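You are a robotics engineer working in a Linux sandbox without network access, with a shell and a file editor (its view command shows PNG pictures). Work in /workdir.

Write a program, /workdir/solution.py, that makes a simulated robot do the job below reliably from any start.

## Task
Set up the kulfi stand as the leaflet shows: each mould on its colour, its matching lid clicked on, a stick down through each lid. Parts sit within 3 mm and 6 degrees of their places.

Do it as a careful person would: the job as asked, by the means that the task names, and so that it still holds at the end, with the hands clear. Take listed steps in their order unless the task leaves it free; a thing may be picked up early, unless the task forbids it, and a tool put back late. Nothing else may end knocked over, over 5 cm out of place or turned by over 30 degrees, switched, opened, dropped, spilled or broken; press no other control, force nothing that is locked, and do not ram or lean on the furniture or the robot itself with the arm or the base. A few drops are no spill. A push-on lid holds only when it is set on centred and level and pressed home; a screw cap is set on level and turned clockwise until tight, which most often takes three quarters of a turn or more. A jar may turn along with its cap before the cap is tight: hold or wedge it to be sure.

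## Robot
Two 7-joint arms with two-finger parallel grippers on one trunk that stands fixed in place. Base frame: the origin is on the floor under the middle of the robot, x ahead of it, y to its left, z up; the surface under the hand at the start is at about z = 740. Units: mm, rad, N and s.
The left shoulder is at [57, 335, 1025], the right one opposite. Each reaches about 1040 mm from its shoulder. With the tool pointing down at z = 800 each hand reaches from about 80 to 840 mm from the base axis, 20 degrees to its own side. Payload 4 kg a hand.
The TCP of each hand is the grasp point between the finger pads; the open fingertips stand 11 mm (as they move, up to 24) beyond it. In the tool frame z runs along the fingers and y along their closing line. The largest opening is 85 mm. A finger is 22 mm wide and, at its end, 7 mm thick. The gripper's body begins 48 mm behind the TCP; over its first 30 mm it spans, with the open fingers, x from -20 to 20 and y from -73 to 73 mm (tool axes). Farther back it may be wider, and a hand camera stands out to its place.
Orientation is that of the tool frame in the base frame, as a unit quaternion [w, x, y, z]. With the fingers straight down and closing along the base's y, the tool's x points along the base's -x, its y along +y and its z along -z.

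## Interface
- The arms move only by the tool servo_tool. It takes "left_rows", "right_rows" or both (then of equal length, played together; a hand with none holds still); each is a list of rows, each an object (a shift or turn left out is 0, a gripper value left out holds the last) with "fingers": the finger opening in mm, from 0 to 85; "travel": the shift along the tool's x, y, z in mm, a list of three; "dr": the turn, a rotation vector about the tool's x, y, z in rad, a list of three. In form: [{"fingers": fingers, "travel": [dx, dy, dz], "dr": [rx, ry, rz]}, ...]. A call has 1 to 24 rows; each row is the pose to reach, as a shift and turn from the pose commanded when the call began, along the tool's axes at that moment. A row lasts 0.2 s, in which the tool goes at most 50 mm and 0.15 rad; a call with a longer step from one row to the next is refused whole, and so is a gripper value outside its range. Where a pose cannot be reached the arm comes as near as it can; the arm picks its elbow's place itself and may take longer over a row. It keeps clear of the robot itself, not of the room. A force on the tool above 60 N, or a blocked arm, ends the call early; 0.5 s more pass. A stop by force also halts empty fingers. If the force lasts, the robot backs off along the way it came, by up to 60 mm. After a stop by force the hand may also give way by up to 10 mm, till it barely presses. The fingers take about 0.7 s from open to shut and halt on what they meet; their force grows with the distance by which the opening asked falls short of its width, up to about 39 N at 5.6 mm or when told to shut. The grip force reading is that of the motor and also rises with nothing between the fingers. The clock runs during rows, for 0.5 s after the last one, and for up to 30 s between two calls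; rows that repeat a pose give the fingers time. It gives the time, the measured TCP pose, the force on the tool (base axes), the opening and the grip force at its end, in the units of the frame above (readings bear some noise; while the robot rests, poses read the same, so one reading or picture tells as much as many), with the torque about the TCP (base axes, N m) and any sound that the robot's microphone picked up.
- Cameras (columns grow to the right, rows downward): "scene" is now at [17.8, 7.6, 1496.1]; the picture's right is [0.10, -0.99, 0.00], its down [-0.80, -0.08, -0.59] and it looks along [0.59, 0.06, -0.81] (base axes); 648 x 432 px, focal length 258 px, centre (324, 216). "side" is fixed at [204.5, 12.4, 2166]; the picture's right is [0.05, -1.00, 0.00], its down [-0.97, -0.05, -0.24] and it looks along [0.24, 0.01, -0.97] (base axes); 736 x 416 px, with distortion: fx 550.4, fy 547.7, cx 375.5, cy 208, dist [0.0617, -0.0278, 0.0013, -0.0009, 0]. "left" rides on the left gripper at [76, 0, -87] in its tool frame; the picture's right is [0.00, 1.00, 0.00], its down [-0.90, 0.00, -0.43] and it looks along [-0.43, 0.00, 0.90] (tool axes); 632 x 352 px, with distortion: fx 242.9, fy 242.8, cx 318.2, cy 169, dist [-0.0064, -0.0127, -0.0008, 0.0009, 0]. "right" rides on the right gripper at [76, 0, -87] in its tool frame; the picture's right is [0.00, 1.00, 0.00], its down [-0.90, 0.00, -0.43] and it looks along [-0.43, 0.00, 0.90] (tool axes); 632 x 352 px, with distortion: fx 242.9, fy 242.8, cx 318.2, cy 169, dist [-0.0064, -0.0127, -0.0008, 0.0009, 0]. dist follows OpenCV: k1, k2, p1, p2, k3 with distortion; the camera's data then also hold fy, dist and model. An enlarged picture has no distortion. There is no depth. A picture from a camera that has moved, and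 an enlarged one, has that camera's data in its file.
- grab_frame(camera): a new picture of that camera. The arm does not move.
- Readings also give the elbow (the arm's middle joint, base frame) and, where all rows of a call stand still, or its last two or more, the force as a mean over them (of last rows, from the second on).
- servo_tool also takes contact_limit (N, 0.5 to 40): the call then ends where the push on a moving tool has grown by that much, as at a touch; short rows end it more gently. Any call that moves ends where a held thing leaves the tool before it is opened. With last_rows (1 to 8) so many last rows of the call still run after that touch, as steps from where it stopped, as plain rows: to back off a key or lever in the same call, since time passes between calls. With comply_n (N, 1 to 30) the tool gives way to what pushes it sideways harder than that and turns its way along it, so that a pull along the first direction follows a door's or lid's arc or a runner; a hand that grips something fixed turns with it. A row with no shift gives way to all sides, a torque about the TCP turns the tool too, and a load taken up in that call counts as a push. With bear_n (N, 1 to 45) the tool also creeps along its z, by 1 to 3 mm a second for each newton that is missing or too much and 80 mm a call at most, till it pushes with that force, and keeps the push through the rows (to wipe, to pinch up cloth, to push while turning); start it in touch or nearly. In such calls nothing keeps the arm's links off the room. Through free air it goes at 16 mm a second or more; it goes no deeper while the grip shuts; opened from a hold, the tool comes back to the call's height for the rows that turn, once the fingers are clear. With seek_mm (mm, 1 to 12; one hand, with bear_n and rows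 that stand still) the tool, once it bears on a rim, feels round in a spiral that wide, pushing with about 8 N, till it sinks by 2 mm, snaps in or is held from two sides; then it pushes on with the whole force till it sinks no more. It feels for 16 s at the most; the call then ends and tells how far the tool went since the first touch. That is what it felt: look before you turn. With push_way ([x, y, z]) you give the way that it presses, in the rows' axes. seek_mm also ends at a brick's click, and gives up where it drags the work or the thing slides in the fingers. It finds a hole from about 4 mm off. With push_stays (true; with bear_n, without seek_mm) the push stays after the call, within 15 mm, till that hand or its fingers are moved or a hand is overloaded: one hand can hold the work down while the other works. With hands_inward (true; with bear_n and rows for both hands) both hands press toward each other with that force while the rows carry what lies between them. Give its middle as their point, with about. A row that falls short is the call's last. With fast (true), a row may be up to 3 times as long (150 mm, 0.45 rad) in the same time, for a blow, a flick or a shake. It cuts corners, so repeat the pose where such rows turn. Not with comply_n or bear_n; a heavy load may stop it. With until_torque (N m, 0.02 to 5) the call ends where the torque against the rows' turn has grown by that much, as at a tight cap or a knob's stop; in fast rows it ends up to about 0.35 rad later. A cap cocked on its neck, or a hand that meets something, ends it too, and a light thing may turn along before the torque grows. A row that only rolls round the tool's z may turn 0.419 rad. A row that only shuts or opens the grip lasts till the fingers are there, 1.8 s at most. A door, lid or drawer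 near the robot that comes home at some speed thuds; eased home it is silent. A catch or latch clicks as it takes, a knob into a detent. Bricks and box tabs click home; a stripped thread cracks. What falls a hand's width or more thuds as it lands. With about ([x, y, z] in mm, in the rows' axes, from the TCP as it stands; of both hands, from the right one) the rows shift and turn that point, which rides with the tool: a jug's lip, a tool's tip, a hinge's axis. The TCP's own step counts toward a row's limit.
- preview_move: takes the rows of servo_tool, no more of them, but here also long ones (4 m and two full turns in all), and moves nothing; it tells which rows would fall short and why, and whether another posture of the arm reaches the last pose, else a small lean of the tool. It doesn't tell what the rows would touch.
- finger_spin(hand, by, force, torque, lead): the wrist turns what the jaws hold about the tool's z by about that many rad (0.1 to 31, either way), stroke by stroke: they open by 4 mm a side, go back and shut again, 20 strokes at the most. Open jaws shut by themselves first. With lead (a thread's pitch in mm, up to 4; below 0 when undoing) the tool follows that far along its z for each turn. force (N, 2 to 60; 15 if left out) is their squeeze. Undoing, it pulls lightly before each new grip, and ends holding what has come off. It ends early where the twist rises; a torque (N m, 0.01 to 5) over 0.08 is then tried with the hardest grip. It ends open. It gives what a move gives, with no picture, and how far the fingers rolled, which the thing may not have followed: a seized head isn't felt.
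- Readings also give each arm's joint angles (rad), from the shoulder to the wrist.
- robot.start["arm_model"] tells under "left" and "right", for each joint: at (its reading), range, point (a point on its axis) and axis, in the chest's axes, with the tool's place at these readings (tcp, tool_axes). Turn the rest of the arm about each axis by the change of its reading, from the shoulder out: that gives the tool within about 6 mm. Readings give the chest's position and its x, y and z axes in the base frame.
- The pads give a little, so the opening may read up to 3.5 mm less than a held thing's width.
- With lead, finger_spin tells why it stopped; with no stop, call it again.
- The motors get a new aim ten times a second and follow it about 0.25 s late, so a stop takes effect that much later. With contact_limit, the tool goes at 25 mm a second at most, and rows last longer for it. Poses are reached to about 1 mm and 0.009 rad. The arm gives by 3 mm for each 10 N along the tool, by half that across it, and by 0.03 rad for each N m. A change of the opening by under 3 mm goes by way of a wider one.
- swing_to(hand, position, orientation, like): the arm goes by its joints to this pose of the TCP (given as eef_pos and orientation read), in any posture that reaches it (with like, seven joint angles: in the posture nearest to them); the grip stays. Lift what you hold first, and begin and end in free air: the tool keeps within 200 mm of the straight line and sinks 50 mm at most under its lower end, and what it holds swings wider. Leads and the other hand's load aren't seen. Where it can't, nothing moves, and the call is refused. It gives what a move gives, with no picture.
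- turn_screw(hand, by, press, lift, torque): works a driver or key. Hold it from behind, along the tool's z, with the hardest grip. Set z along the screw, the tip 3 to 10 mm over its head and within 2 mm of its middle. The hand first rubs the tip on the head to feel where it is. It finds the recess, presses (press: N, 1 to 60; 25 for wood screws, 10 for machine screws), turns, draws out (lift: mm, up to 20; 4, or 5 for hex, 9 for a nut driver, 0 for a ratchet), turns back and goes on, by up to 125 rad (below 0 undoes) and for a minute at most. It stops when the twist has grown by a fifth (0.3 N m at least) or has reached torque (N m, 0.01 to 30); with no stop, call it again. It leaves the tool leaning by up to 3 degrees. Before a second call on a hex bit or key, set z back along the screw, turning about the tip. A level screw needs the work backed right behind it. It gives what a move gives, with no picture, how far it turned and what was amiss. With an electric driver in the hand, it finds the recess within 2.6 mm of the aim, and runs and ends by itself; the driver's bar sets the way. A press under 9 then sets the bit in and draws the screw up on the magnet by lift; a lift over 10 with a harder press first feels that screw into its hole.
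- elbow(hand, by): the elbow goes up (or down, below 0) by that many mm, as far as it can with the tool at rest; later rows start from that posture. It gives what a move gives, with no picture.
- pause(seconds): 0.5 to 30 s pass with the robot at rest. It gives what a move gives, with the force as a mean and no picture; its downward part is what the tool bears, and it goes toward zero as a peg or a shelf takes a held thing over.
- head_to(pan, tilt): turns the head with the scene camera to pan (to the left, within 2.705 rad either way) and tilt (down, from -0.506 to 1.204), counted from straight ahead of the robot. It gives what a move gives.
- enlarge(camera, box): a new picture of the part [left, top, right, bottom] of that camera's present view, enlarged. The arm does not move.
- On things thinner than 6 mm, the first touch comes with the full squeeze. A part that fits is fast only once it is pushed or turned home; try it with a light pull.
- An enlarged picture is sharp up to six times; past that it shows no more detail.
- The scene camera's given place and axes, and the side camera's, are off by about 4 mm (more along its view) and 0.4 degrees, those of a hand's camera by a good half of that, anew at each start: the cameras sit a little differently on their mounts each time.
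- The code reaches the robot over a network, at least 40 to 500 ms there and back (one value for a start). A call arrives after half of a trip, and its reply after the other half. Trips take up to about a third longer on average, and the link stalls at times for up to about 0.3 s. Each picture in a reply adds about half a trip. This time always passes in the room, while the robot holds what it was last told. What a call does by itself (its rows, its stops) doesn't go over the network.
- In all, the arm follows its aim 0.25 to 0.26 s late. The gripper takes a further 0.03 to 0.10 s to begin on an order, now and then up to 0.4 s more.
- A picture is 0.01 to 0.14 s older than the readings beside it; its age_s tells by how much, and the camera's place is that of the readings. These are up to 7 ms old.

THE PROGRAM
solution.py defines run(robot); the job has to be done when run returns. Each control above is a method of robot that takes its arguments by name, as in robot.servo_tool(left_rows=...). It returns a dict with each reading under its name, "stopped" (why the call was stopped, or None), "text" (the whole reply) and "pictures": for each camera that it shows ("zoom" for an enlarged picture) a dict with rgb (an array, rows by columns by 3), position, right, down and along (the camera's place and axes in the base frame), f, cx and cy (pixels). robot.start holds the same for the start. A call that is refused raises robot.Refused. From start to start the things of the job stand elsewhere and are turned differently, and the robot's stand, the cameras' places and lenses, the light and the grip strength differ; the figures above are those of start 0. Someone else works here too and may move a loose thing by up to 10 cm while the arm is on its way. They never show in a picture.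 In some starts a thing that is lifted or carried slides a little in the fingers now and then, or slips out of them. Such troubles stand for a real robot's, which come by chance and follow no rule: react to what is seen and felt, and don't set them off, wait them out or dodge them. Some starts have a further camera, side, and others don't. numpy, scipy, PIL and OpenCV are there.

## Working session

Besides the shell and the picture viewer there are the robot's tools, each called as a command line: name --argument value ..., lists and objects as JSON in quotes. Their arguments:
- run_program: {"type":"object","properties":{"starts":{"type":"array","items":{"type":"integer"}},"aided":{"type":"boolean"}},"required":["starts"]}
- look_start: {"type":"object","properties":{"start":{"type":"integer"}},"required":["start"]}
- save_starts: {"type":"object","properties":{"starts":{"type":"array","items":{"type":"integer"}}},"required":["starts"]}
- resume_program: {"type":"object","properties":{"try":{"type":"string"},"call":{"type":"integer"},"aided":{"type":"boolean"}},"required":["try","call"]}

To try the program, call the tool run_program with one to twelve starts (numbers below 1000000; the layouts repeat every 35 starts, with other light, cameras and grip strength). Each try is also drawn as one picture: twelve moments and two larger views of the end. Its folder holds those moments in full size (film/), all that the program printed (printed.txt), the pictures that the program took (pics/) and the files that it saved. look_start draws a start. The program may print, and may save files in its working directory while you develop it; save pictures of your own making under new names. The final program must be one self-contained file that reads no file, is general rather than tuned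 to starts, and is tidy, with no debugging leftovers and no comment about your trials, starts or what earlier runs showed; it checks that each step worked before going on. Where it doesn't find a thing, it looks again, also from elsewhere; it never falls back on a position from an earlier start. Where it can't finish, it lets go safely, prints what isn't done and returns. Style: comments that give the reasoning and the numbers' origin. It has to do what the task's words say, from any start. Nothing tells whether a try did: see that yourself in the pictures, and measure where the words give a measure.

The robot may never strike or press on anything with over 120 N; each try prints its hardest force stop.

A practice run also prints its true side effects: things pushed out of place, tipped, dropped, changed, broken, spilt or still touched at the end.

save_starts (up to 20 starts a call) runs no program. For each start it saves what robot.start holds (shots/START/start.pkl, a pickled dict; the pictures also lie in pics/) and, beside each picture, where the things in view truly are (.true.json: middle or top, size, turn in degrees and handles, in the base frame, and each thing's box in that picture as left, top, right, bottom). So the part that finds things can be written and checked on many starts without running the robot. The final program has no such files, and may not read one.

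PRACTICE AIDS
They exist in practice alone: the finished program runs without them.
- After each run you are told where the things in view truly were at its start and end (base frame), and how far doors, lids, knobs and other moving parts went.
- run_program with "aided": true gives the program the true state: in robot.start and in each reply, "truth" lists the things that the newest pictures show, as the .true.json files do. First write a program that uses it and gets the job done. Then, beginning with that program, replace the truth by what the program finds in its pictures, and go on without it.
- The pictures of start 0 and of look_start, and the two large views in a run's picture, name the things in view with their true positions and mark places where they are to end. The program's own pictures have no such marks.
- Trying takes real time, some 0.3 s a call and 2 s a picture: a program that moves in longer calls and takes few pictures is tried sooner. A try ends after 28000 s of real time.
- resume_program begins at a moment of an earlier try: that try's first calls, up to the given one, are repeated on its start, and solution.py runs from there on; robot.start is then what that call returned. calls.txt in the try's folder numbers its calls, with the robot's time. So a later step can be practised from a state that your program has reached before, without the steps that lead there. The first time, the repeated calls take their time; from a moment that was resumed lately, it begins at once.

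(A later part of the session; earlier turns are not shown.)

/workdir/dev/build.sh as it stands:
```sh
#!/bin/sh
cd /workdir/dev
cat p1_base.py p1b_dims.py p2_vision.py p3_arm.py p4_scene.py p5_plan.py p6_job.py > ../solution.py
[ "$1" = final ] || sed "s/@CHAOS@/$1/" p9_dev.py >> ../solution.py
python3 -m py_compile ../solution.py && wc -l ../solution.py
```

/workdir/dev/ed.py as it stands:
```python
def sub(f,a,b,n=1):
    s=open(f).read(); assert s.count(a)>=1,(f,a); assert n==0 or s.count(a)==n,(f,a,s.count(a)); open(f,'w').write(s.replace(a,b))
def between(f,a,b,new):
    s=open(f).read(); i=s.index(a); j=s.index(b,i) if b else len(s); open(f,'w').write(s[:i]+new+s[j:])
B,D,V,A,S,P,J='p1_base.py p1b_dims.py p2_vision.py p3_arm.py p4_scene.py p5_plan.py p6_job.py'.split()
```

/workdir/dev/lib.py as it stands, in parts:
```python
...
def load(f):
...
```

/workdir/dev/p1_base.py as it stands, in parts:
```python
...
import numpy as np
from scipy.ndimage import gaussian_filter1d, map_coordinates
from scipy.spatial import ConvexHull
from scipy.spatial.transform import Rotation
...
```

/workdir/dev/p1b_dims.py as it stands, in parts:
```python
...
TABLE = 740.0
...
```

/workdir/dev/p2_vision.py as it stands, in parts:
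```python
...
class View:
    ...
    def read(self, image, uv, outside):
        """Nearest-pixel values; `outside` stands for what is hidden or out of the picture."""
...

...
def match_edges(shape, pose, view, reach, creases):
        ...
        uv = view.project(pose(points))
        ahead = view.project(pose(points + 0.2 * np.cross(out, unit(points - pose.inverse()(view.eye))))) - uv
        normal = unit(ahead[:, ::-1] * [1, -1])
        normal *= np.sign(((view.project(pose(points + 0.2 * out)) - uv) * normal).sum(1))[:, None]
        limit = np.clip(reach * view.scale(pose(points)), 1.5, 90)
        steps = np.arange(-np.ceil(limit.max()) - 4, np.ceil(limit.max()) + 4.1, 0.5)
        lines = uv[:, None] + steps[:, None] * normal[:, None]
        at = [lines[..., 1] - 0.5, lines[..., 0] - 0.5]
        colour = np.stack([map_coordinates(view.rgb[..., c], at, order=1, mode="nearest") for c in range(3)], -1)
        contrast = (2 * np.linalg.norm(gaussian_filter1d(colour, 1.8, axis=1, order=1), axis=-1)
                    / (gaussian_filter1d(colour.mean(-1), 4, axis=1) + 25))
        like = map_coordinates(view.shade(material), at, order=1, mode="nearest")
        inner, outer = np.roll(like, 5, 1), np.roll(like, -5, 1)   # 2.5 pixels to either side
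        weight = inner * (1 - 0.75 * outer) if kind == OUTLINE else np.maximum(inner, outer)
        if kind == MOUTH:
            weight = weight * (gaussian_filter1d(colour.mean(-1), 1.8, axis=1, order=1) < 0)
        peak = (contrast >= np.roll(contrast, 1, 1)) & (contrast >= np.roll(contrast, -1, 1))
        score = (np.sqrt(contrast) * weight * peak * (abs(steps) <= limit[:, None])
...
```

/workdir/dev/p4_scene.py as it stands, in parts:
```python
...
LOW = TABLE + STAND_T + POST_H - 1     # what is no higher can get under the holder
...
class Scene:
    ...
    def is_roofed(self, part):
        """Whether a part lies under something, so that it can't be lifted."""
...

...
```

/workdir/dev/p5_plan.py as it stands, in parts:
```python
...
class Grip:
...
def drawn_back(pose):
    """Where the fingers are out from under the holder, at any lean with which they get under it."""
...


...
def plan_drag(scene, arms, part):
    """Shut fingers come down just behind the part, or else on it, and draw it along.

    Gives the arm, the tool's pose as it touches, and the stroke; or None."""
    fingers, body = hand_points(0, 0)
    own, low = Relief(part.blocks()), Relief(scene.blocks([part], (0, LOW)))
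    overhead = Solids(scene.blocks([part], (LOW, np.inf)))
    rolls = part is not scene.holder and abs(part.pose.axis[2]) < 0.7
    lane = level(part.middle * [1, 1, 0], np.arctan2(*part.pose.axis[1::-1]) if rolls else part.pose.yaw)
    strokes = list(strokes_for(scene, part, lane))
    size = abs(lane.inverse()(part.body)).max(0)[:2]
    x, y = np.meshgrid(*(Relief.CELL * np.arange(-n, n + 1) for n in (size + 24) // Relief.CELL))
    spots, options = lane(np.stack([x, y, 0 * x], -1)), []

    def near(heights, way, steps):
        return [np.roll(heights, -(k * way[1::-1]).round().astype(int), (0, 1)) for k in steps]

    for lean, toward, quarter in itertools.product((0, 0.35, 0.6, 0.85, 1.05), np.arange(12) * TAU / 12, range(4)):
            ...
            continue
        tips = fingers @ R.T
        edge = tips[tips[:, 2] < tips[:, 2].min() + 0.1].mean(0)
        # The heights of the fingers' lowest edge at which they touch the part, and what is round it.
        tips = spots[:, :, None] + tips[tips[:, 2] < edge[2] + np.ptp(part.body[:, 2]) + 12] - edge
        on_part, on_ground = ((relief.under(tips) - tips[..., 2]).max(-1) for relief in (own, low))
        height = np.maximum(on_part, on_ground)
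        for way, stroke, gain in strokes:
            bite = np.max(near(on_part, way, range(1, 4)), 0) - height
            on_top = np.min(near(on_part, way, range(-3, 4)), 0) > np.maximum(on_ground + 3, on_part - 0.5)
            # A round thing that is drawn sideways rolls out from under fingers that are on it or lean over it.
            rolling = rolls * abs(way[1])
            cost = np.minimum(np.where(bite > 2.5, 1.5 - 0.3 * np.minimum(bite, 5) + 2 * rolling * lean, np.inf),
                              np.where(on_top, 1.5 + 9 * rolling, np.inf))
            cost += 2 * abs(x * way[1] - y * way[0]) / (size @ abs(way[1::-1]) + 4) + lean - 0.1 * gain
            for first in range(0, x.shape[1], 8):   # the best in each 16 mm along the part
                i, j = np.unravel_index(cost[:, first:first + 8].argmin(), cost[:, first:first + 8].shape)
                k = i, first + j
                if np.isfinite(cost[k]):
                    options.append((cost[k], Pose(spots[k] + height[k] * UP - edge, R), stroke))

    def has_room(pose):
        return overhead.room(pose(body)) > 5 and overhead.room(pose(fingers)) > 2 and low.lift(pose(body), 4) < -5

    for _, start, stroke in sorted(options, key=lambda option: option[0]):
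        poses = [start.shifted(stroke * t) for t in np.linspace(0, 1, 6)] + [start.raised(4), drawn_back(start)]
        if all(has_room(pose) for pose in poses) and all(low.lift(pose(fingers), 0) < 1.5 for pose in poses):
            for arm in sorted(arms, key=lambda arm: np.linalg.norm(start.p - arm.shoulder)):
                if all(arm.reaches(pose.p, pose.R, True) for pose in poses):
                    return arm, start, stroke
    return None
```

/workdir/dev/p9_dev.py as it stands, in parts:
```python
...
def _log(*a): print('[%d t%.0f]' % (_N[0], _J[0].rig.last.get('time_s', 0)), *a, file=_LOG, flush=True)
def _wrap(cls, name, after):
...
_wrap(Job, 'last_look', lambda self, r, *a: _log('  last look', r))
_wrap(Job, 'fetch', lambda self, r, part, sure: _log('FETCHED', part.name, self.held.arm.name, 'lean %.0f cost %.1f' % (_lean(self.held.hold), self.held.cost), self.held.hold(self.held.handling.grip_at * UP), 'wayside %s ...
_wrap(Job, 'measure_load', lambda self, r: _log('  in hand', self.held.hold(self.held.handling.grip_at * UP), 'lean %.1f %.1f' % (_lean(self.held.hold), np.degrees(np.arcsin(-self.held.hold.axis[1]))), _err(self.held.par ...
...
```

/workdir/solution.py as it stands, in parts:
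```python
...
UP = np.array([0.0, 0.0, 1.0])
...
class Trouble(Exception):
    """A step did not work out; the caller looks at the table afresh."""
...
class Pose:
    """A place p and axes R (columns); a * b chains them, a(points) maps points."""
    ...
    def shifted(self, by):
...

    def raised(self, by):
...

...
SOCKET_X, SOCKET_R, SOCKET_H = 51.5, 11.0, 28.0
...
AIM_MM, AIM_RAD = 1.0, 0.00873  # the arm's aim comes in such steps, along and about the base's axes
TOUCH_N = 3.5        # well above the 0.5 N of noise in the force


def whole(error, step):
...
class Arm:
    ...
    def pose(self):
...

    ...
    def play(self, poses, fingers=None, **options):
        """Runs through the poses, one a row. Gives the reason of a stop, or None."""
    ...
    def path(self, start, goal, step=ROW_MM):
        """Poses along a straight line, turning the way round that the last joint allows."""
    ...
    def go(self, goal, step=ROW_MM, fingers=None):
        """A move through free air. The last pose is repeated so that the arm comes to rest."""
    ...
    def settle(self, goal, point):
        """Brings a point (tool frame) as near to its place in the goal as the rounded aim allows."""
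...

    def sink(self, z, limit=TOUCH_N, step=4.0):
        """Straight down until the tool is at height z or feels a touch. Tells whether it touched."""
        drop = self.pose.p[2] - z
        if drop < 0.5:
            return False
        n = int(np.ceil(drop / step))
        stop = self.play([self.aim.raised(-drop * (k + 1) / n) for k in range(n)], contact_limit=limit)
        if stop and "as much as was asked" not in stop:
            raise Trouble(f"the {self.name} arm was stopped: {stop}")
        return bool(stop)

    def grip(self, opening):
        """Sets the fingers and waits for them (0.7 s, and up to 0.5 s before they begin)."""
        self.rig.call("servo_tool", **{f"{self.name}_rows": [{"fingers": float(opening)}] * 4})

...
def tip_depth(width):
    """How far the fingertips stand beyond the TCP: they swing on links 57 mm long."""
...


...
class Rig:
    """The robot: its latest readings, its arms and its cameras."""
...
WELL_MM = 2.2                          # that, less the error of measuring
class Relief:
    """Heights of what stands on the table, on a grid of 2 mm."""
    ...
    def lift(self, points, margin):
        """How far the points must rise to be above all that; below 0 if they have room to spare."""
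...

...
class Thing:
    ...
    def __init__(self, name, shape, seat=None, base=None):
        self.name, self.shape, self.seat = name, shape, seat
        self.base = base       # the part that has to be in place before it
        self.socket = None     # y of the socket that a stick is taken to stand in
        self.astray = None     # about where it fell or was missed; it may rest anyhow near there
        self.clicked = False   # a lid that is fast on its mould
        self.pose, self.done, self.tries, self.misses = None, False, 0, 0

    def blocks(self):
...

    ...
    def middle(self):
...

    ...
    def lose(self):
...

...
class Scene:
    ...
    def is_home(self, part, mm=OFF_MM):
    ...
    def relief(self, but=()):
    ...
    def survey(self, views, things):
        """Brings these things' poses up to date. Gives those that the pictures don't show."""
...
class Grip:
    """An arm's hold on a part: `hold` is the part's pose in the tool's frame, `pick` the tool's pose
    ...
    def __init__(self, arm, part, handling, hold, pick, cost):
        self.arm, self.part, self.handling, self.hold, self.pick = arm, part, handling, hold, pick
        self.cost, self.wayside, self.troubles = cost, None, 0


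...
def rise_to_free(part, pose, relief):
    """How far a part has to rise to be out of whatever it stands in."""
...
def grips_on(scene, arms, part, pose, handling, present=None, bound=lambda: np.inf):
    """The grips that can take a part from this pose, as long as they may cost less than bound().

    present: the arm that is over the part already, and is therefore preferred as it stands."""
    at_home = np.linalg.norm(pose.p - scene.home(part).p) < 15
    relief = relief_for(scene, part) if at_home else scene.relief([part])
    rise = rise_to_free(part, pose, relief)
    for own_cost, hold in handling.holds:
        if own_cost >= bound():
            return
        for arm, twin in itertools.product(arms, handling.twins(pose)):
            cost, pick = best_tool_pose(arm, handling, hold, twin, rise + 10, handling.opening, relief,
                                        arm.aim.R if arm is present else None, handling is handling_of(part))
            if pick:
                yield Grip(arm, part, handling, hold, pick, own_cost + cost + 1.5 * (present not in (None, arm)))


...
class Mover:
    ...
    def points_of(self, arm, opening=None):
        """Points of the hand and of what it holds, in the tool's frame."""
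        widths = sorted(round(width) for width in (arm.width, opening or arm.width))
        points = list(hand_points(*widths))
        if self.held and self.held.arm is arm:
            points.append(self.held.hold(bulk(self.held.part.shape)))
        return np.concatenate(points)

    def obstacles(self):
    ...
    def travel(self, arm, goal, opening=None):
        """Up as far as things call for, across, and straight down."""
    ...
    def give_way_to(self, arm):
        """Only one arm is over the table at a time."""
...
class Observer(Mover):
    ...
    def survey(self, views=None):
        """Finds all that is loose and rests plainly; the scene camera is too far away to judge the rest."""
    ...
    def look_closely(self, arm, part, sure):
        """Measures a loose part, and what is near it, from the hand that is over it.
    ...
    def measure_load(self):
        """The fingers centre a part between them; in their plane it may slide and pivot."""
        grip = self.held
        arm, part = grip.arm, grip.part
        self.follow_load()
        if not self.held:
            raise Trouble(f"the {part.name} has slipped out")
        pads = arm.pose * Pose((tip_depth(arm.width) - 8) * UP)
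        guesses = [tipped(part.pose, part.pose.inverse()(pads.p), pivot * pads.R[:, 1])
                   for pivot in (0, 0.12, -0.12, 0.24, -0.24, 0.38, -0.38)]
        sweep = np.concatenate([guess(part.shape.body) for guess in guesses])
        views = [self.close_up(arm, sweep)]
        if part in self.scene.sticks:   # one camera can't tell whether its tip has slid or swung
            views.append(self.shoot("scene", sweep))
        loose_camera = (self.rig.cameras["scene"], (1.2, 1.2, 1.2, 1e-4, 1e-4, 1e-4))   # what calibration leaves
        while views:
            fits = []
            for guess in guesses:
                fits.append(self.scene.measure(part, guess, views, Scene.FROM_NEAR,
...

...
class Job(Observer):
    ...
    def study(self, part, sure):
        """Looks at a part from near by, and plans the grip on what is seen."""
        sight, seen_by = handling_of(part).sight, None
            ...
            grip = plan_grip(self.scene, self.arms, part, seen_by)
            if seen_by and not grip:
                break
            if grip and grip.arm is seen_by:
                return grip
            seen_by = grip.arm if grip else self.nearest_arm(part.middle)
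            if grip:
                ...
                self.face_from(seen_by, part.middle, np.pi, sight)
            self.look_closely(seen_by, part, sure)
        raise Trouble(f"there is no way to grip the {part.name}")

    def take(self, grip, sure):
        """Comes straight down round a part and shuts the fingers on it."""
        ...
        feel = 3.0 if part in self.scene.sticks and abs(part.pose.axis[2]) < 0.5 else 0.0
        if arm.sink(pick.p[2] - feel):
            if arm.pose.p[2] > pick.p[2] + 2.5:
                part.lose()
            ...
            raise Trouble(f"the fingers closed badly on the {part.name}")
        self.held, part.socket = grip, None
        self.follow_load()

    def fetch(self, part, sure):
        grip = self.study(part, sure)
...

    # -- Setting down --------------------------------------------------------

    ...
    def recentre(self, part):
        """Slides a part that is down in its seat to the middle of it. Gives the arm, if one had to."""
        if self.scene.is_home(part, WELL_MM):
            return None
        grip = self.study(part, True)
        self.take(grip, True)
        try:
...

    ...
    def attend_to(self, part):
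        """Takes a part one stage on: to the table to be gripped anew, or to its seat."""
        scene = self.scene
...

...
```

```bash
cd /workdir/dev; python3 - <<'E'
from ed import *
sub(P,"bite = np.max(near(on_part, way, range(1, 4)), 0) - height","bite = np.min(near(on_part, way, (3, 5, 7)), 0) - height")
sub(P,"""            cost += 2 * abs(x * way[1] - y * way[0]) / (size @ abs(way[1::-1]) + 4) + lean - 0.1 * gain
""","""            off_middle = abs(x * way[1] - y * way[0]) / (size @ abs(way[1::-1]))
            cost += np.where(off_middle < 0.9, 2 * off_middle, np.inf) + lean + 0.5 * rolling * abs(way[0]) - 0.1 * gain
""")
E
(timeout 570 python3 t12.py stick 0 50 > /tmp/s.txt 2>&1 &  timeout 570 python3 t12.py stick 50 100 > /tmp/l.txt 2>&1; wait); cat /tmp/s.txt /tmp/l.txt | cut -c1-170
```

```text
3 layout 16 yaw -90 rel [ 36. -32.   3.] [-1.    0.05 -0.  ] SHOVE 9s False left [ 33. -51.  -4.] [-0.35  0.67 -0.66] [ -3.25 -69.92   0.  ]
7 layout 18 yaw 0 rel [-121.  -32.    3.] [-0.96 -0.26  0.  ] SHOVE 7s True left [-161.  -79.   -7.] [-0.09 -0.33 -0.94] [-84.32 -85.38   0.  ]
11 layout 2 yaw -20 rel [-207.  -21.   -2.] [-1.    0.01 -0.08] SHOVE 7s True right [-195.   -1.  -11.] [ 0.  0. -1.] [ -0.9  -79.99   0.  ]
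14 layout 3 yaw -90 rel [158. -25.  -0.] [ 0.3  -0.95 -0.1 ] SHOVE 11s True right [ 184. -118.   -8.] [-0.07 -0.33 -0.94] [  41.89 -133.59    0.  ]
20 layout 17 yaw -90 rel [10. 29.  3.] [ 0.98 -0.18  0.  ] NONE 15s True
21 layout 6 yaw 8 rel [-181.   -3.   -0.] [-0.97  0.21 -0.1 ] SHOVE 7s True left [-176.   16.  -11.] [ 0.  0. -1.] [-19.34 -87.9    0.  ]
24 layout 7 yaw -12 rel [45. 26.  5.] [ 0.99 -0.17  0.03] SHOVE 10s True left [36. 47. -0.] [ 0.26 -0.7  -0.66] [-27.99  74.95   0.  ]
31 layout 10 yaw -90 rel [-12.  54.  -8.] [-1.   -0.05  0.  ] SHOVE 6s False left [26. 58. -5.] [ 0.  0. -1.] [129.81   7.08   0.  ]
32 layout 17 yaw -90 rel [-78. -46.   3.] [0.17 0.97 0.15] SHOVE 12s True left [ -90. -142.   -7.] [ 0.12 -0.32 -0.94] [ -20.83 -118.18    0.  ]
34 layout 1 yaw -90 rel [ -7. -15.   5.] [0.68 0.73 0.06] SHOVE 9s True left [-75. -83.  -8.] [-0.33 -0.1  -0.94] [ -95.37 -102.49    0.  ]
37 layout 3 yaw -90 rel [89. 67.  0.] [-0.31 -0.95  0.11] NONE 0s True
38 layout 4 yaw -90 rel [59. 19.  3.] [-0.25  0.97 -0.  ] NONE 13s True
45 layout 18 yaw 0 rel [ 42. -62.   0.] [-0.47 -0.87 -0.12] SHOVE 9s True right [  -7. -145.   -8.] [-0.29 -0.18 -0.94] [-52.22 -96.82   0.  ]
46 layout 10 yaw -90 rel [ 54. -82.  -1.] [-0.51  0.86  0.09] SHOVE 10s True left [ 71. -72. -11.] [ 0.  0. -1.] [-120.53  -71.23    0.  ]
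48 layout 2 yaw -20 rel [12. 29.  3.] [-1.   -0.07 -0.  ] SHOVE 10s True left [25. 49. -3.] [-0.33 -0.68 -0.66] [35.08 71.9   0.  ]
stick direct, detour, shove, none [7, 28, 12, 3]
51 layout 7 yaw -12 rel [-122.  -23.    3.] [-0.  1. -0.] SHOVE 5s True right [-122. -121.   -7.] [ 0.   -0.34 -0.94] [   0.04 -140.      0.  ]
59 layout 15 yaw 12 rel [-54. -66.  -8.] [ 0.98 -0.22  0.  ] SHOVE 8s False left [-37. -56.  -8.] [ 0.07  0.33 -0.94] [-95.36 -30.1    0.  ]
64 layout 10 yaw -90 rel [-154.  -26.    3.] [-0.49 -0.87 -0.  ] SHOVE 6s True left [-188.  -87.    6.] [ 0.  0. -1.] [ -9.84 -17.41   0.  ]
71 layout 19 yaw -90 rel [59. 35.  3.] [-0.28  0.96  0.  ] SHOVE 9s True right [34. 89.  9.] [-0.33  0.08 -0.94] [-25.53  86.3    0.  ]
74 layout 3 yaw -90 rel [ 74. -61.  -8.] [-1.   -0.04 -0.  ] SHOVE 8s False left [ 50. -46.  -2.] [-0.02  0.56 -0.83] [ 70.64 -37.54   0.  ]
75 layout 13 yaw -90 rel [81. 36.  3.] [ 1.    0.01 -0.  ] SHOVE 12s False right [130.  20.   9.] [-0.87 -0.01 -0.5 ] [-0.66 70.    0.  ]
76 layout 11 yaw 174 rel [97. 75. -0.] [ 0.45 -0.88  0.1 ] SHOVE 10s True right [81. 76. -2.] [ 0.  0. -1.] [109.87  -5.37   0.  ]
77 layout 1 yaw -90 rel [-73.  46.   3.] [-0.63 -0.76  0.15] SHOVE 11s True left [-67. 108.  -7.] [-0.12  0.32 -0.94] [ 9.95 59.17  0.  ]
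80 layout 18 yaw 0 rel [ 42. -82.  -1.] [0.16 0.98 0.1 ] SHOVE 9s True right [ 59. -61.  -3.] [ 0.  0. -1.] [-69.78 -85.04   0.  ]
83 layout 14 yaw -34 rel [-85. -72.  -1.] [-0.54  0.83  0.1 ] SHOVE 9s True left [-70. -55.  -0.] [ 0.  0. -1.] [-83.76 -54.63   0.  ]
85 layout 14 yaw -34 rel [-142.  -24.    3.] [ 0.08  1.   -0.  ] SHOVE 6s True left [-150. -122.   -7.] [-0.03 -0.34 -0.94] [ -11.31 -139.54    0.  ]
88 layout 10 yaw -90 rel [ 83. -28.   3.] [-0.99  0.1   0.  ] SHOVE 8s True left [136. -63.  -8.] [-0.31 -0.14 -0.94] [ 36.86 -82.11   0.  ]
89 layout 17 yaw -90 rel [-211.   66.    2.] [ 0.58  0.81 -0.  ] SHOVE 6s False left [-240.   16.    9.] [ 0.56 -0.06 -0.83] [ -81.48 -113.85    0.  ]
90 layout 13 yaw -90 rel [-36. -22.   6.] [-0.71  0.7   0.1 ] SHOVE 8s True left [ 26. -79.  -8.] [-0.09  0.33 -0.94] [ 99.24 -98.75   0.  ]
92 layout 8 yaw 172 rel [-73. -29.   3.] [-1.    0.01  0.  ] SHOVE 14s True left [-127.  -21.   14.] [ 0.01  0.75 -0.66] [-90.     0.68   0.  ]
93 layout 19 yaw -90 rel [-29.  40.   4.] [-0.35  0.93 -0.12] SHOVE 9s True left [-58. 133.  -7.] [ 0.06  0.34 -0.94] [-6.98 18.74  0.  ]
95 layout 8 yaw 172 rel [-53. -36.   3.] [1.   0.05 0.  ] SHOVE 16s False left [-113.  -30.   12.] [-0.03  0.56 -0.83] [-99.87  -5.12   0.  ]
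96 layout 16 yaw -90 rel [ -4. -29.   3.] [-0.98 -0.2  -0.  ] SHOVE 6s True left [-51. -63.  -5.] [-0.71  0.24 -0.66] [-97.2  -86.32   0.  ]
98 layout 6 yaw 8 rel [-92.  30.   3.] [0.99 0.12 0.  ] SHOVE 7s True left [-97.  49.  -4.] [-0.3  -0.69 -0.66] [-9.42 79.44  0.  ]
stick direct, detour, shove, none [8, 23, 19, 0]
```

```bash
cd /workdir/dev; python3 - <<'E'
from ed import *
sub(P,"""        return [np.roll(heights, -(k * way[1::-1]).round().astype(int), (0, 1)) for k in steps]
""","""        return [ndimage.shift(heights, -k * way[1::-1], order=0, cval=TABLE) for k in steps]
""")
sub(B,"from scipy.ndimage import gaussian_filter1d, map_coordinates\n","from scipy import ndimage\n")
s=open(V).read().replace("gaussian_filter1d(","ndimage.gaussian_filter1d(").replace("map_coordinates(","ndimage.map_coordinates("); open(V,'w').write(s)
E
(timeout 570 python3 t12.py stick 0 50 > /tmp/s.txt 2>&1 &  timeout 570 python3 t12.py stick 50 100 > /tmp/l.txt 2>&1; wait); cat /tmp/s.txt /tmp/l.txt | cut -c1-170
```

```text
3 layout 16 yaw -90 rel [ 36. -32.   3.] [-1.    0.05 -0.  ] SHOVE 19s False left [ 12. -27.  12.] [-0.4   0.77 -0.5 ] [139.85  -6.49   0.  ]
7 layout 18 yaw 0 rel [-121.  -32.    3.] [-0.96 -0.26  0.  ] SHOVE 7s True left [-178.  -27.  -11.] [ 0.  0. -1.] [ 23.84 -86.79   0.  ]
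11 layout 2 yaw -20 rel [-207.  -21.   -2.] [-1.    0.01 -0.08] SHOVE 7s True right [-195.   -1.  -11.] [ 0.  0. -1.] [ -0.9  -79.99   0.  ]
14 layout 3 yaw -90 rel [158. -25.  -0.] [ 0.3  -0.95 -0.1 ] SHOVE 13s True right [170. -61.   9.] [ 0.  0. -1.] [  41.89 -133.59    0.  ]
20 layout 17 yaw -90 rel [10. 29.  3.] [ 0.98 -0.18  0.  ] NONE 14s True
21 layout 6 yaw 8 rel [-181.   -3.   -0.] [-0.97  0.21 -0.1 ] SHOVE 7s True left [-176.   16.  -11.] [ 0.  0. -1.] [-19.34 -87.9    0.  ]
24 layout 7 yaw -12 rel [45. 26.  5.] [ 0.99 -0.17  0.03] NONE 18s True
31 layout 10 yaw -90 rel [-12.  54.  -8.] [-1.   -0.05  0.  ] SHOVE 6s False left [26. 58. -5.] [ 0.  0. -1.] [129.81   7.08   0.  ]
32 layout 17 yaw -90 rel [-78. -46.   3.] [0.17 0.97 0.15] SHOVE 12s True right [-80. -57.  16.] [ 0.  0. -1.] [ -20.83 -118.18    0.  ]
34 layout 1 yaw -90 rel [ -7. -15.   5.] [0.68 0.73 0.06] SHOVE 8s True right [-52. -63.  12.] [ 0.  0. -1.] [ -95.37 -102.49    0.  ]
37 layout 3 yaw -90 rel [89. 67.  0.] [-0.31 -0.95  0.11] NONE 0s True
38 layout 4 yaw -90 rel [59. 19.  3.] [-0.25  0.97 -0.  ] NONE 11s True
45 layout 18 yaw 0 rel [ 42. -62.   0.] [-0.47 -0.87 -0.12] SHOVE 10s True right [ 25. -60.   0.] [ 0.  0. -1.] [ 57.74 -93.63   0.  ]
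46 layout 10 yaw -90 rel [ 54. -82.  -1.] [-0.51  0.86  0.09] SHOVE 11s True left [ 71. -72. -11.] [ 0.  0. -1.] [-120.53  -71.23    0.  ]
48 layout 2 yaw -20 rel [12. 29.  3.] [-1.   -0.07 -0.  ] SHOVE 16s True left [73. 26. 14.] [ 0.05 -0.75 -0.66] [139.66   9.75   0.  ]
stick direct, detour, shove, none [7, 28, 11, 4]
51 layout 7 yaw -12 rel [-122.  -23.    3.] [-0.  1. -0.] SHOVE 6s True right [-122.  -67.    6.] [ 0.  0. -1.] [   0.04 -140.      0.  ]
59 layout 15 yaw 12 rel [-54. -66.  -8.] [ 0.98 -0.22  0.  ] SHOVE 8s False left [-37. -56.  -8.] [ 0.07  0.33 -0.94] [-95.36 -30.1    0.  ]
64 layout 10 yaw -90 rel [-154.  -26.    3.] [-0.49 -0.87 -0.  ] SHOVE 6s True left [-188.  -87.    6.] [ 0.  0. -1.] [ -9.84 -17.41   0.  ]
71 layout 19 yaw -90 rel [59. 35.  3.] [-0.28  0.96  0.  ] SHOVE 9s True right [34. 89.  9.] [-0.33  0.08 -0.94] [-25.53  86.3    0.  ]
74 layout 3 yaw -90 rel [ 74. -61.  -8.] [-1.   -0.04 -0.  ] SHOVE 8s False left [ 50. -46.  -2.] [-0.02  0.56 -0.83] [ 70.64 -37.54   0.  ]
75 layout 13 yaw -90 rel [81. 36.  3.] [ 1.    0.01 -0.  ] SHOVE 12s False right [130.  20.   9.] [-0.87 -0.01 -0.5 ] [-0.66 70.    0.  ]
76 layout 11 yaw 174 rel [97. 75. -0.] [ 0.45 -0.88  0.1 ] SHOVE 9s True right [81. 76. -2.] [ 0.  0. -1.] [109.87  -5.37   0.  ]
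77 layout 1 yaw -90 rel [-73.  46.   3.] [-0.63 -0.76  0.15] SHOVE 11s True left [-34.  71.   5.] [ 0.  0. -1.] [-20.97  56.22   0.  ]
80 layout 18 yaw 0 rel [ 42. -82.  -1.] [0.16 0.98 0.1 ] SHOVE 9s True right [ 59. -61.  -3.] [ 0.  0. -1.] [-69.78 -85.04   0.  ]
83 layout 14 yaw -34 rel [-85. -72.  -1.] [-0.54  0.83  0.1 ] SHOVE 9s True left [-70. -55.  -0.] [ 0.  0. -1.] [-83.76 -54.63   0.  ]
85 layout 14 yaw -34 rel [-142.  -24.    3.] [ 0.08  1.   -0.  ] SHOVE 7s True left [-125.  -70.  -11.] [ 0.  0. -1.] [-79.74   6.47   0.  ]
88 layout 10 yaw -90 rel [ 83. -28.   3.] [-0.99  0.1   0.  ] SHOVE 13s True right [137. -33.  14.] [-0.75  0.08 -0.66] [139.28 -14.21   0.  ]
89 layout 17 yaw -90 rel [-211.   66.    2.] [ 0.58  0.81 -0.  ] SHOVE 6s False left [-240.   16.    9.] [ 0.56 -0.06 -0.83] [ -81.48 -113.85    0.  ]
90 layout 13 yaw -90 rel [-36. -22.   6.] [-0.71  0.7   0.1 ] SHOVE 8s True left [ 11. -68.  16.] [ 0.  0. -1.] [ 99.24 -98.75   0.  ]
92 layout 8 yaw 172 rel [-73. -29.   3.] [-1.    0.01  0.  ] SHOVE 14s True left [-127.  -21.   14.] [ 0.01  0.75 -0.66] [-90.     0.68   0.  ]
93 layout 19 yaw -90 rel [-29.  40.   4.] [-0.35  0.93 -0.12] SHOVE 12s True left [-53.  72.   3.] [ 0.  0. -1.] [19.11 23.13  0.  ]
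95 layout 8 yaw 172 rel [-53. -36.   3.] [1.   0.05 0.  ] SHOVE 17s False left [-113.  -30.   12.] [-0.03  0.56 -0.83] [-99.87  -5.12   0.  ]
96 layout 16 yaw -90 rel [ -4. -29.   3.] [-0.98 -0.2  -0.  ] SHOVE 12s True left [-94. -32.   6.] [-0.58  0.65 -0.5 ] [132.85 -44.17   0.  ]
98 layout 6 yaw 8 rel [-92.  30.   3.] [0.99 0.12 0.  ] SHOVE 14s True left [-19.  23.   7.] [-0.34 -0.8  -0.5 ] [-128.64   55.23    0.  ]
stick direct, detour, shove, none [8, 23, 19, 0]
```

```bash
cd /workdir/dev; python3 - <<'E'
from ed import *
between(A,"    def sink(self, z","    def grip(self",'''    def feel(self, shift):
        """Moves in a straight line, or until it feels a touch. Tells whether it did."""
        stop = self.play(self.path(self.aim, self.aim.shifted(shift), 4), contact_limit=TOUCH_N)
        if stop and "as much as was asked" not in stop:
            raise Trouble(f"the {self.name} arm was stopped: {stop}")
        return bool(stop)

    def sink(self, z):
        """Feels its way straight down to height z."""
        drop = self.pose.p[2] - z
        return drop >= 0.5 and self.feel(-drop * UP)

    def stroke(self, shift):
        """Moves sideways while it bears down lightly, so that it follows what is under it."""
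        self.play(self.path(self.aim, self.aim.shifted(shift), 6), bear_n=STROKE_N, push_way=(-UP @ self.aim.R).tolist())
        self.aim = self.pose

''')
sub(A,"TOUCH_N = 3.5        # well above the 0.5 N of noise in the force\n","TOUCH_N = 3.5        # well above the 0.5 N of noise in the force\nSTROKE_N = 2.5       # enough for a pad to take a part along, too little to take the stand\n")
sub(P,"""        if all(has_room(pose) for pose in poses) and all(low.lift(pose(fingers), 0) < 1.5 for pose in poses):
""","""        if (all(has_room(pose) and low.lift(pose(fingers), 0) < 1.5 for pose in poses)
                and relief.lift(poses[-1](np.r_[fingers, body]), 2) < 0):
""")
sub(P,"own, low = Relief(part.blocks()), Relief(scene.blocks([part], (0, LOW)))","relief, own, low = scene.relief(), Relief(part.blocks()), Relief(scene.blocks([part], (0, LOW)))")
sub(J,"(arm.width, opening or arm.width))","(arm.width, arm.width if opening is None else opening))")
sub(J,'''        """Looks at a part from near by, and plans the grip on what is seen."""''','''        """Looks at a part from near by, and plans the grip on what is seen. Gives it, or None."""''')
sub(J,'''            self.look_closely(seen_by, part, sure)
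        raise Trouble(f"there is no way to grip the {part.name}")
''','''            self.look_closely(seen_by, part, sure)
        return grip
''')
sub(J,'''            if seen_by and not grip:
                break
            if grip and grip.arm is seen_by:
                return grip
''','''            if seen_by and (not grip or grip.arm is seen_by):
                break
''')
between(J,"    def fetch(self","    # -- Setting down",'''    def drag(self, part, arm, start, stroke):
        back = drawn_back(start)
        self.give_way_to(arm)
        self.travel(arm, back, 0)
        arm.settle(back, tip_depth(0) * UP)
        if not arm.feel(start.raised(4).p - back.p):
            arm.sink(start.p[2] - 5)
        if np.linalg.norm(arm.pose.p - start.p) < 10:
            arm.stroke(stroke)
            part.pose = part.pose.shifted(stroke)
        part.astray = part.middle
        arm.go(drawn_back(arm.aim), step=10)

    def fetch(self, part, sure):
        """Picks a part up or, if it lies too tight for that, drags it into the open."""
        grip = self.study(part, sure)
        drag = (not grip or self.scene.is_roofed(part)) and plan_drag(self.scene, self.arms, part)
        if drag:
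            return self.drag(part, *drag)
        if not grip:
            part.astray = part.middle
            raise Trouble(f"there is no way to get at the {part.name}")
        self.take(grip, sure)
        grip.arm.go(grip.arm.aim.raised(rise_to_free(part, part.pose, self.obstacles())), step=10)

''')
sub(J,'''        if self.scene.is_home(part, WELL_MM):
            return None
        grip = self.study(part, True)
''','''        grip = None if self.scene.is_home(part, WELL_MM) else self.study(part, True)
        if not grip:
            return None
''')
sub(J,'''        grip = self.held
        if grip.troubles >= 2:''','''        grip = self.held
        if not grip:
            return None
        if grip.troubles >= 2:''')
sub(J,'''        """Takes a part one stage on: to the table to be gripped anew, or to its seat."""''','''        """Takes a part one stage on: into the open, to the table to be gripped anew, or to its seat."""''')
# a grip that failed is not simply repeated
sub(J,'''        if arm.sink(pick.p[2] - feel):
''','''        part.botched.append(grip.way)   # until it has proved good
        if arm.sink(pick.p[2] - feel):
''')
sub(J,'''        self.held, part.socket = grip, None
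''','''        self.held, part.socket, part.botched = grip, None, []
''')
sub(S,'''        self.clicked = False   # a lid that is fast on its mould
''','''        self.clicked = False   # a lid that is fast on its mould
        self.botched = []      # the holds with which the fingers have missed it
''')
sub(P,"self.cost, self.wayside, self.troubles = cost, None, 0","self.way, self.cost, self.wayside, self.troubles = hold, cost, None, 0")
sub(P,"""                yield Grip(arm, part, handling, hold, pick, own_cost + cost + 1.5 * (present not in (None, arm)))
""","""                cost += own_cost + 1.5 * (present not in (None, arm)) + 1.5 * part.botched.count(hold)
                yield Grip(arm, part, handling, hold, pick, cost)
""")
sub('p9_dev.py',"_wrap(Job, 'fetch', lambda self, r, part, sure: _log(","_wrap(Arm, 'stroke', lambda self, r, s: _log('  stroked', s, self.pose.p, 'F', self.force, self.rig.last.get('stopped')))\n_wrap(Job, 'drag', lambda self, r, part, arm, start, stroke: _log('DRAGGED', part.name, arm.name, 'tip', start(25 * UP), 'axis', start.axis * 100, 'stroke', stroke))\n_wrap(Job, 'fetch', lambda self, r, part, sure: self.held and _log(")
E
cat > mkresume.py <<'E'
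# mkresume.py RUN N : appends to ../solution.py a shim that starts from the knowledge of that run at its last picture <= N
import sys,pickle,numpy as np
run,n=sys.argv[1],int(sys.argv[2])
F=[f for f in pickle.load(open(f'/workdir/runs/{run}/fits.pkl','rb')) if f['n']<=n]
cams={f['name']:(f['error'].tolist(),f['table'].tolist()) for f in F if f['table'] is not None}
st=[t and (t[0].tolist(),t[1].tolist()) for t in F[-1]['scene']]
open('/workdir/solution.py','a').write(f'''
_CAMS={cams!r}
_ST={st!r}
_rig=Rig.__init__
def _r(self, robot):
    class R: pass
    r=R(); r.start=dict(robot.start); P={{}}
    for c in ('scene','left','right'):
        rep=robot.grab_frame(camera=c); P[c]=rep['pictures'][c]; r.start.update(rep)
    r.start['pictures']=P; _rig(self, r); self.robot=robot
Rig.__init__=_r
def _prep(self):
    for c,(e,t) in _CAMS.items(): self.rig.cameras[c].error=np.array(e); self.rig.cameras[c].table=np.array(t)
    S=self.scene
    for t,p in zip(S.things,_ST): t.pose=p and Pose(*p)
    for p in S.parts:
        p.done=bool(p.pose and S.is_home(p,5)); p.clicked=p.done and p in S.lids
        if p in S.sticks and (not p.pose or np.linalg.norm(p.pose.p-S.boards[0].pose([SOCKET_X,p.socket,0]))>15): p.socket=None
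        if p.pose and not p.done and p.middle[2]>830: p.lose()
        if not p.pose and p.astray is None: p.astray=S.stand.middle
    self.survey()
Job.prepare=_prep
''')
E
./build.sh && python3 mkresume.py 017_start9 424 && sed -n '419,423p' ../runs/017_start9/calls.txt | cut -c1-150
```

```text
2375 ../solution.py
419 644.2 s servo_tool
420 646.8 s servo_tool
421 648.8 s servo_tool
422 650.5 s pause
423 654.6 s servo_tool
```

resume_program --try "017_start9" --call 422 --aided true

```text
start 9: the program ran to its end; ended at 1081 s after 189 calls; force stops 0; side effects: none; picture: runs/018_start9/film.png
truly, at the start (base frame, mm): kulfi stand middle [575.0, -50.0, 775.0], turned -90.0 degrees; white mould holder middle [605.0, 264.0, 754.0], turned 12.0 degrees; orange kulfi mould middle [693.0, -435.0, 782.0], turned -15.0 degrees; bamboo stick middle [514.0, 146.0, 817.0], turned -78.0 degrees; green kulfi mould middle [460.0, -295.0, 792.0], turned -30.0 degrees; bamboo stick middle [588.0, 161.0, 817.0], turned -78.0 degrees; pink kulfi mould middle [697.0, -63.0, 782.0], turned 49.0 degrees; bamboo stick middle [662.0, 177.0, 817.0], turned -78.0 degrees; blue kulfi mould middle [545.0, -326.0, 792.0], turned -24.0 degrees; bamboo stick middle [736.0, 193.0, 817.0], turned -78.0 degrees; orange mould lid middle [523.0, -436.0, 760.0], turned 143.0 degrees; green mould lid middle [784.0, -340.0, 759.0], turned -119.0 degrees; pink mould lid middle [710.0, -147.0, 750.0], turned -111.0 degrees; blue mould lid middle [662.0, -356.0, 760.0], turned -78.0 degrees; kulfi parts board middle [615.0, -320.0, 749.0], turned -78.0 degrees; kulfi parts board middle [614.0, 220.0, 759.0], turned -78.0 degrees
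truly, at the end (base frame, mm): kulfi stand middle [575.0, -50.0, 775.0], turned -90.0 degrees; white mould holder middle [575.0, -50.0, 801.0], turned -90.0 degrees; orange kulfi mould middle [575.0, 44.0, 793.0], turned -32.0 degrees; bamboo stick middle [574.0, 44.0, 823.0], turned -79.0 degrees; green kulfi mould middle [576.0, -19.0, 793.0], turned -30.0 degrees; bamboo stick middle [576.0, -18.0, 822.0], turned -118.0 degrees; pink kulfi mould middle [576.0, -81.0, 793.0], turned 94.0 degrees; bamboo stick middle [576.0, -80.0, 823.0], turned -138.0 degrees; blue kulfi mould middle [574.0, -143.0, 793.0], turned -25.0 degrees; bamboo stick middle [574.0, -144.0, 822.0], turned -105.0 degrees; orange mould lid middle [575.0, 44.0, 838.0], turned -21.0 degrees; green mould lid middle [576.0, -19.0, 838.0], turned -43.0 degrees; pink mould lid middle [576.0, -81.0, 838.0], turned -87.0 degrees; blue mould lid middle [574.0, -143.0, 838.0], turned -80.0 degrees
The stick for the blue mould is not where it was.
The kulfi stand is set up.
calls 186 pics 42 real 422 cpu 70
```

```bash
cd /workdir; grep -v "     fit\| press \[\|settle err" runs/018_start9/log.txt | cut -c1-200
```

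```text
[7 t659] SURVEY 4 missing [] [('stand', 576, -50, 751, 0), ('leaflet', 769, -50, 740, 0), ('board wit', 614, 220, 750, 0), ('board wit', 614, -320, 750, 0)]
[11 t668] PRINT The stick for the blue mould is not where it was.
[17 t674] SURVEY 14 missing ['stick for the blue mould'] [('stand', 576, -50, 751, 0), ('leaflet', 769, -50, 740, 0), ('board wit', 612, 220, 750, 0), ('board wit', 614, -320, 750, 0)]
[22 t689] FOUND stick for the blue mould [629.7 -36.9 720.7] tilt 60  ERR [ -3.3   8.1 -22.3] tilt 90
[27 t701]   seen stick for the blue mould [629.  -40.6 720.7] tilt 60  ERR [ -4.    4.4 -22.3] tilt 90
[33 t734]   sink to 776.6 at 777.1 touched False F [-0.5 -0.6 -0.3]
[34 t739]   stroked [ 21.4 128.2   0. ] [658.8 131.8 763.9] F [ 0.6 -1.9  2. ] None
[35 t742] DRAGGED stick for the blue mould left tip [636.3   2.8 756.6] axis [   0.    0. -100.] stroke [ 21.4 128.2   0. ]
[41 t753] FOUND stick for the blue mould [633.4 -44.4 743. ] tilt 90  ERR [0.4 0.6 0. ] tilt 90
[49 t771]   seen stick for the blue mould [633.4 -44.2 743. ] tilt 90  ERR [ 0.4  0.8 -0. ] tilt 90
[52 t785]   sink to 765.8 at 769.5 touched True F [ 0.2 -0.8  0.9]
[53 t789]   stroked [  6.7 109.8   0. ] [639.9  64.8 767.8] F [-0.4  0.6 -0.3] None
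[54 t792] DRAGGED stick for the blue mould right tip [633.4 -44.2 745.8] axis [   0.    0. -100.] stroke [  6.7 109.8   0. ]
[65 t814] FOUND stick for the blue mould [635.2 -16.4 743. ] tilt 90  ERR [0.2 0.6 0. ] tilt 90
[72 t831]   seen stick for the blue mould [635.  -16.2 743. ] tilt 90  ERR [ 0.   0.8 -0. ] tilt 90
[81 t858]   sink to 764.3 at 768.4 touched True F [-0.8  0.6  0.4]
[82 t863]   stroked [ 44.9 -89.4   0. ] [679.  -32.6 763.8] F [-0.3  2.4  4.9] None
[83 t865] DRAGGED stick for the blue mould left tip [632.8  48.9 745.8] axis [ -2.  -34.2 -93.9] stroke [ 44.9 -89.4   0. ]
[92 t885] FOUND stick for the blue mould [639.4 -29.  743. ] tilt 90  ERR [-0.6 -0.   0. ] tilt 90
[97 t896]   seen stick for the blue mould [640.4 -28.9 743. ] tilt 90  ERR [0.4 0.1 0. ] tilt 90
[104 t915]   sink to 760.9 at 766.1 touched True F [ 0.7 -0.9  0.7]
[105 t919]   stroked [ 40.2 -80.5   0. ] [678.8 -42.1 765.8] F [-0.1  1.4  2.8] None
[106 t922] DRAGGED stick for the blue mould right tip [635.3  45.7 742.4] axis [-15.3  30.7 -93.9] stroke [ 40.2 -80.5   0. ]
[114 t937] FOUND stick for the blue mould [ 676.1 -107.7  743. ] tilt 90  ERR [ 0.1 -0.7  0. ] tilt 90
[121 t955]   seen stick for the blue mould [ 677.9 -107.5  743. ] tilt 90  ERR [ 1.9 -0.5  0. ] tilt 90
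[127 t964]   last look [-0.3 -0.1 -0. ]
[129 t967]   sink to 763.7 at 765.6 touched True F [-0.3  0.4  1.1]
[130 t969]   grip 0 -> 6.0 F [0.8 0.1 0.3]
[131 t971] FETCHED stick for the blue mould left lean 45 cost 9.1 [-4.3  0.  27.6] wayside [ 356.2 -178.5  743. ] tilt 90
[136 t982]   sink to 759.6 at 765.6 touched True F [-0.1  0.2  0.2]
[137 t983]   grip 12.0 -> 11.9 F [ 0.  -0.7  0.3]
[147 t1004] FOUND stick for the blue mould [ 389.7 -120.7  743. ] tilt 90  ERR [-1.3 -0.7  0. ] tilt 90
[153 t1017]   seen stick for the blue mould [ 392.1 -120.4  743. ] tilt 90  ERR [ 1.1 -0.4 -0. ] tilt 90
[156 t1021]   last look [-1.1  0.3 -0. ]
[159 t1025]   sink to 763.7 at 765.0 touched True F [ 0.4 -0.5  1. ]
[160 t1027]   grip 0 -> 6.1 F [ 0.6  0.  -0.6]
[161 t1028] FETCHED stick for the blue mould left lean 45 cost 2.1 [-4.6  0.  26.5] 
[165 t1035]   in hand [-5.   0.2 26.5] lean 43.9 -0.3  ERR [ 0.9  0.  -0.3] tilt 178
[170 t1047]   sink to 876.6 at 888.8 touched True F [-0.5  0.6  1.7]
[171 t1048]   grip 16.0 -> 15.8 F [-0.9  0.   0.4]
[175 t1053] JUDGED 1 stick for the blue mould True [ 0.2 -0.4 -1.2] tilt 0.6  ERR [ 2.   0.8 -0.7] tilt 180
[183 t1072] JUDGED 2 holder True [ 0.6  0.3 -0.5] tilt 0.9  ERR [ 1.2  0.5 -0.5] tilt 0
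[183 t1072] JUDGED 2 orange mould False [-0.4 -0.9  0. ] tilt 0.2  ERR [-0.1 -1.7  0.2] tilt 0
[183 t1072] JUDGED 2 green mould False [-0.9 -0.5  0.3] tilt 0.2  ERR [-1.4 -0.3  0.5] tilt 0
[183 t1072] JUDGED 2 pink mould False [-0.   1.1  0. ] tilt 0.4  ERR [-0.4  1.3  0.2] tilt 0
[183 t1072] JUDGED 2 blue mould False [1.3 0.1 0.2] tilt 0.4  ERR [3.  0.3 0.4] tilt 0
[183 t1072] JUDGED 2 orange lid True [ 0.3  0.5 -0.7] tilt 0.7  ERR [ 0.6 -0.4 -1. ] tilt 0
[183 t1072] JUDGED 2 green lid True [ 0.9 -0.2 -0.5] tilt 0.9  ERR [ 0.4 -0.1 -0.8] tilt 0
[183 t1072] JUDGED 2 pink lid True [ 0.6  0.2 -0.5] tilt 0.3  ERR [ 0.3  0.4 -0.8] tilt 0
[183 t1072] JUDGED 2 blue lid True [-1.   0.5 -0.5] tilt 0.4  ERR [ 0.7  0.7 -0.8] tilt 0
[183 t1072] JUDGED 2 stick for the orange mould True [-0.3  0.4 -1. ] tilt 0.1  ERR [ 1.  -0.4 -1.5] tilt 1
[183 t1072] JUDGED 2 stick for the green mould True [ 1.3 -0.4 -1.5] tilt 0.7  ERR [ 0.7 -1.2 -1. ] tilt 0
[183 t1072] JUDGED 2 stick for the pink mould True [ 0.9  0.7 -0.7] tilt 2.1  ERR [ 0.5 -0.1 -1.2] tilt 2
[183 t1072] JUDGED 2 stick for the blue mould True [-1.2  0.2 -0.8] tilt 0.8  ERR [ 0.6  1.5 -0.3] tilt 180
[186 t1081] PRINT The kulfi stand is set up.
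```

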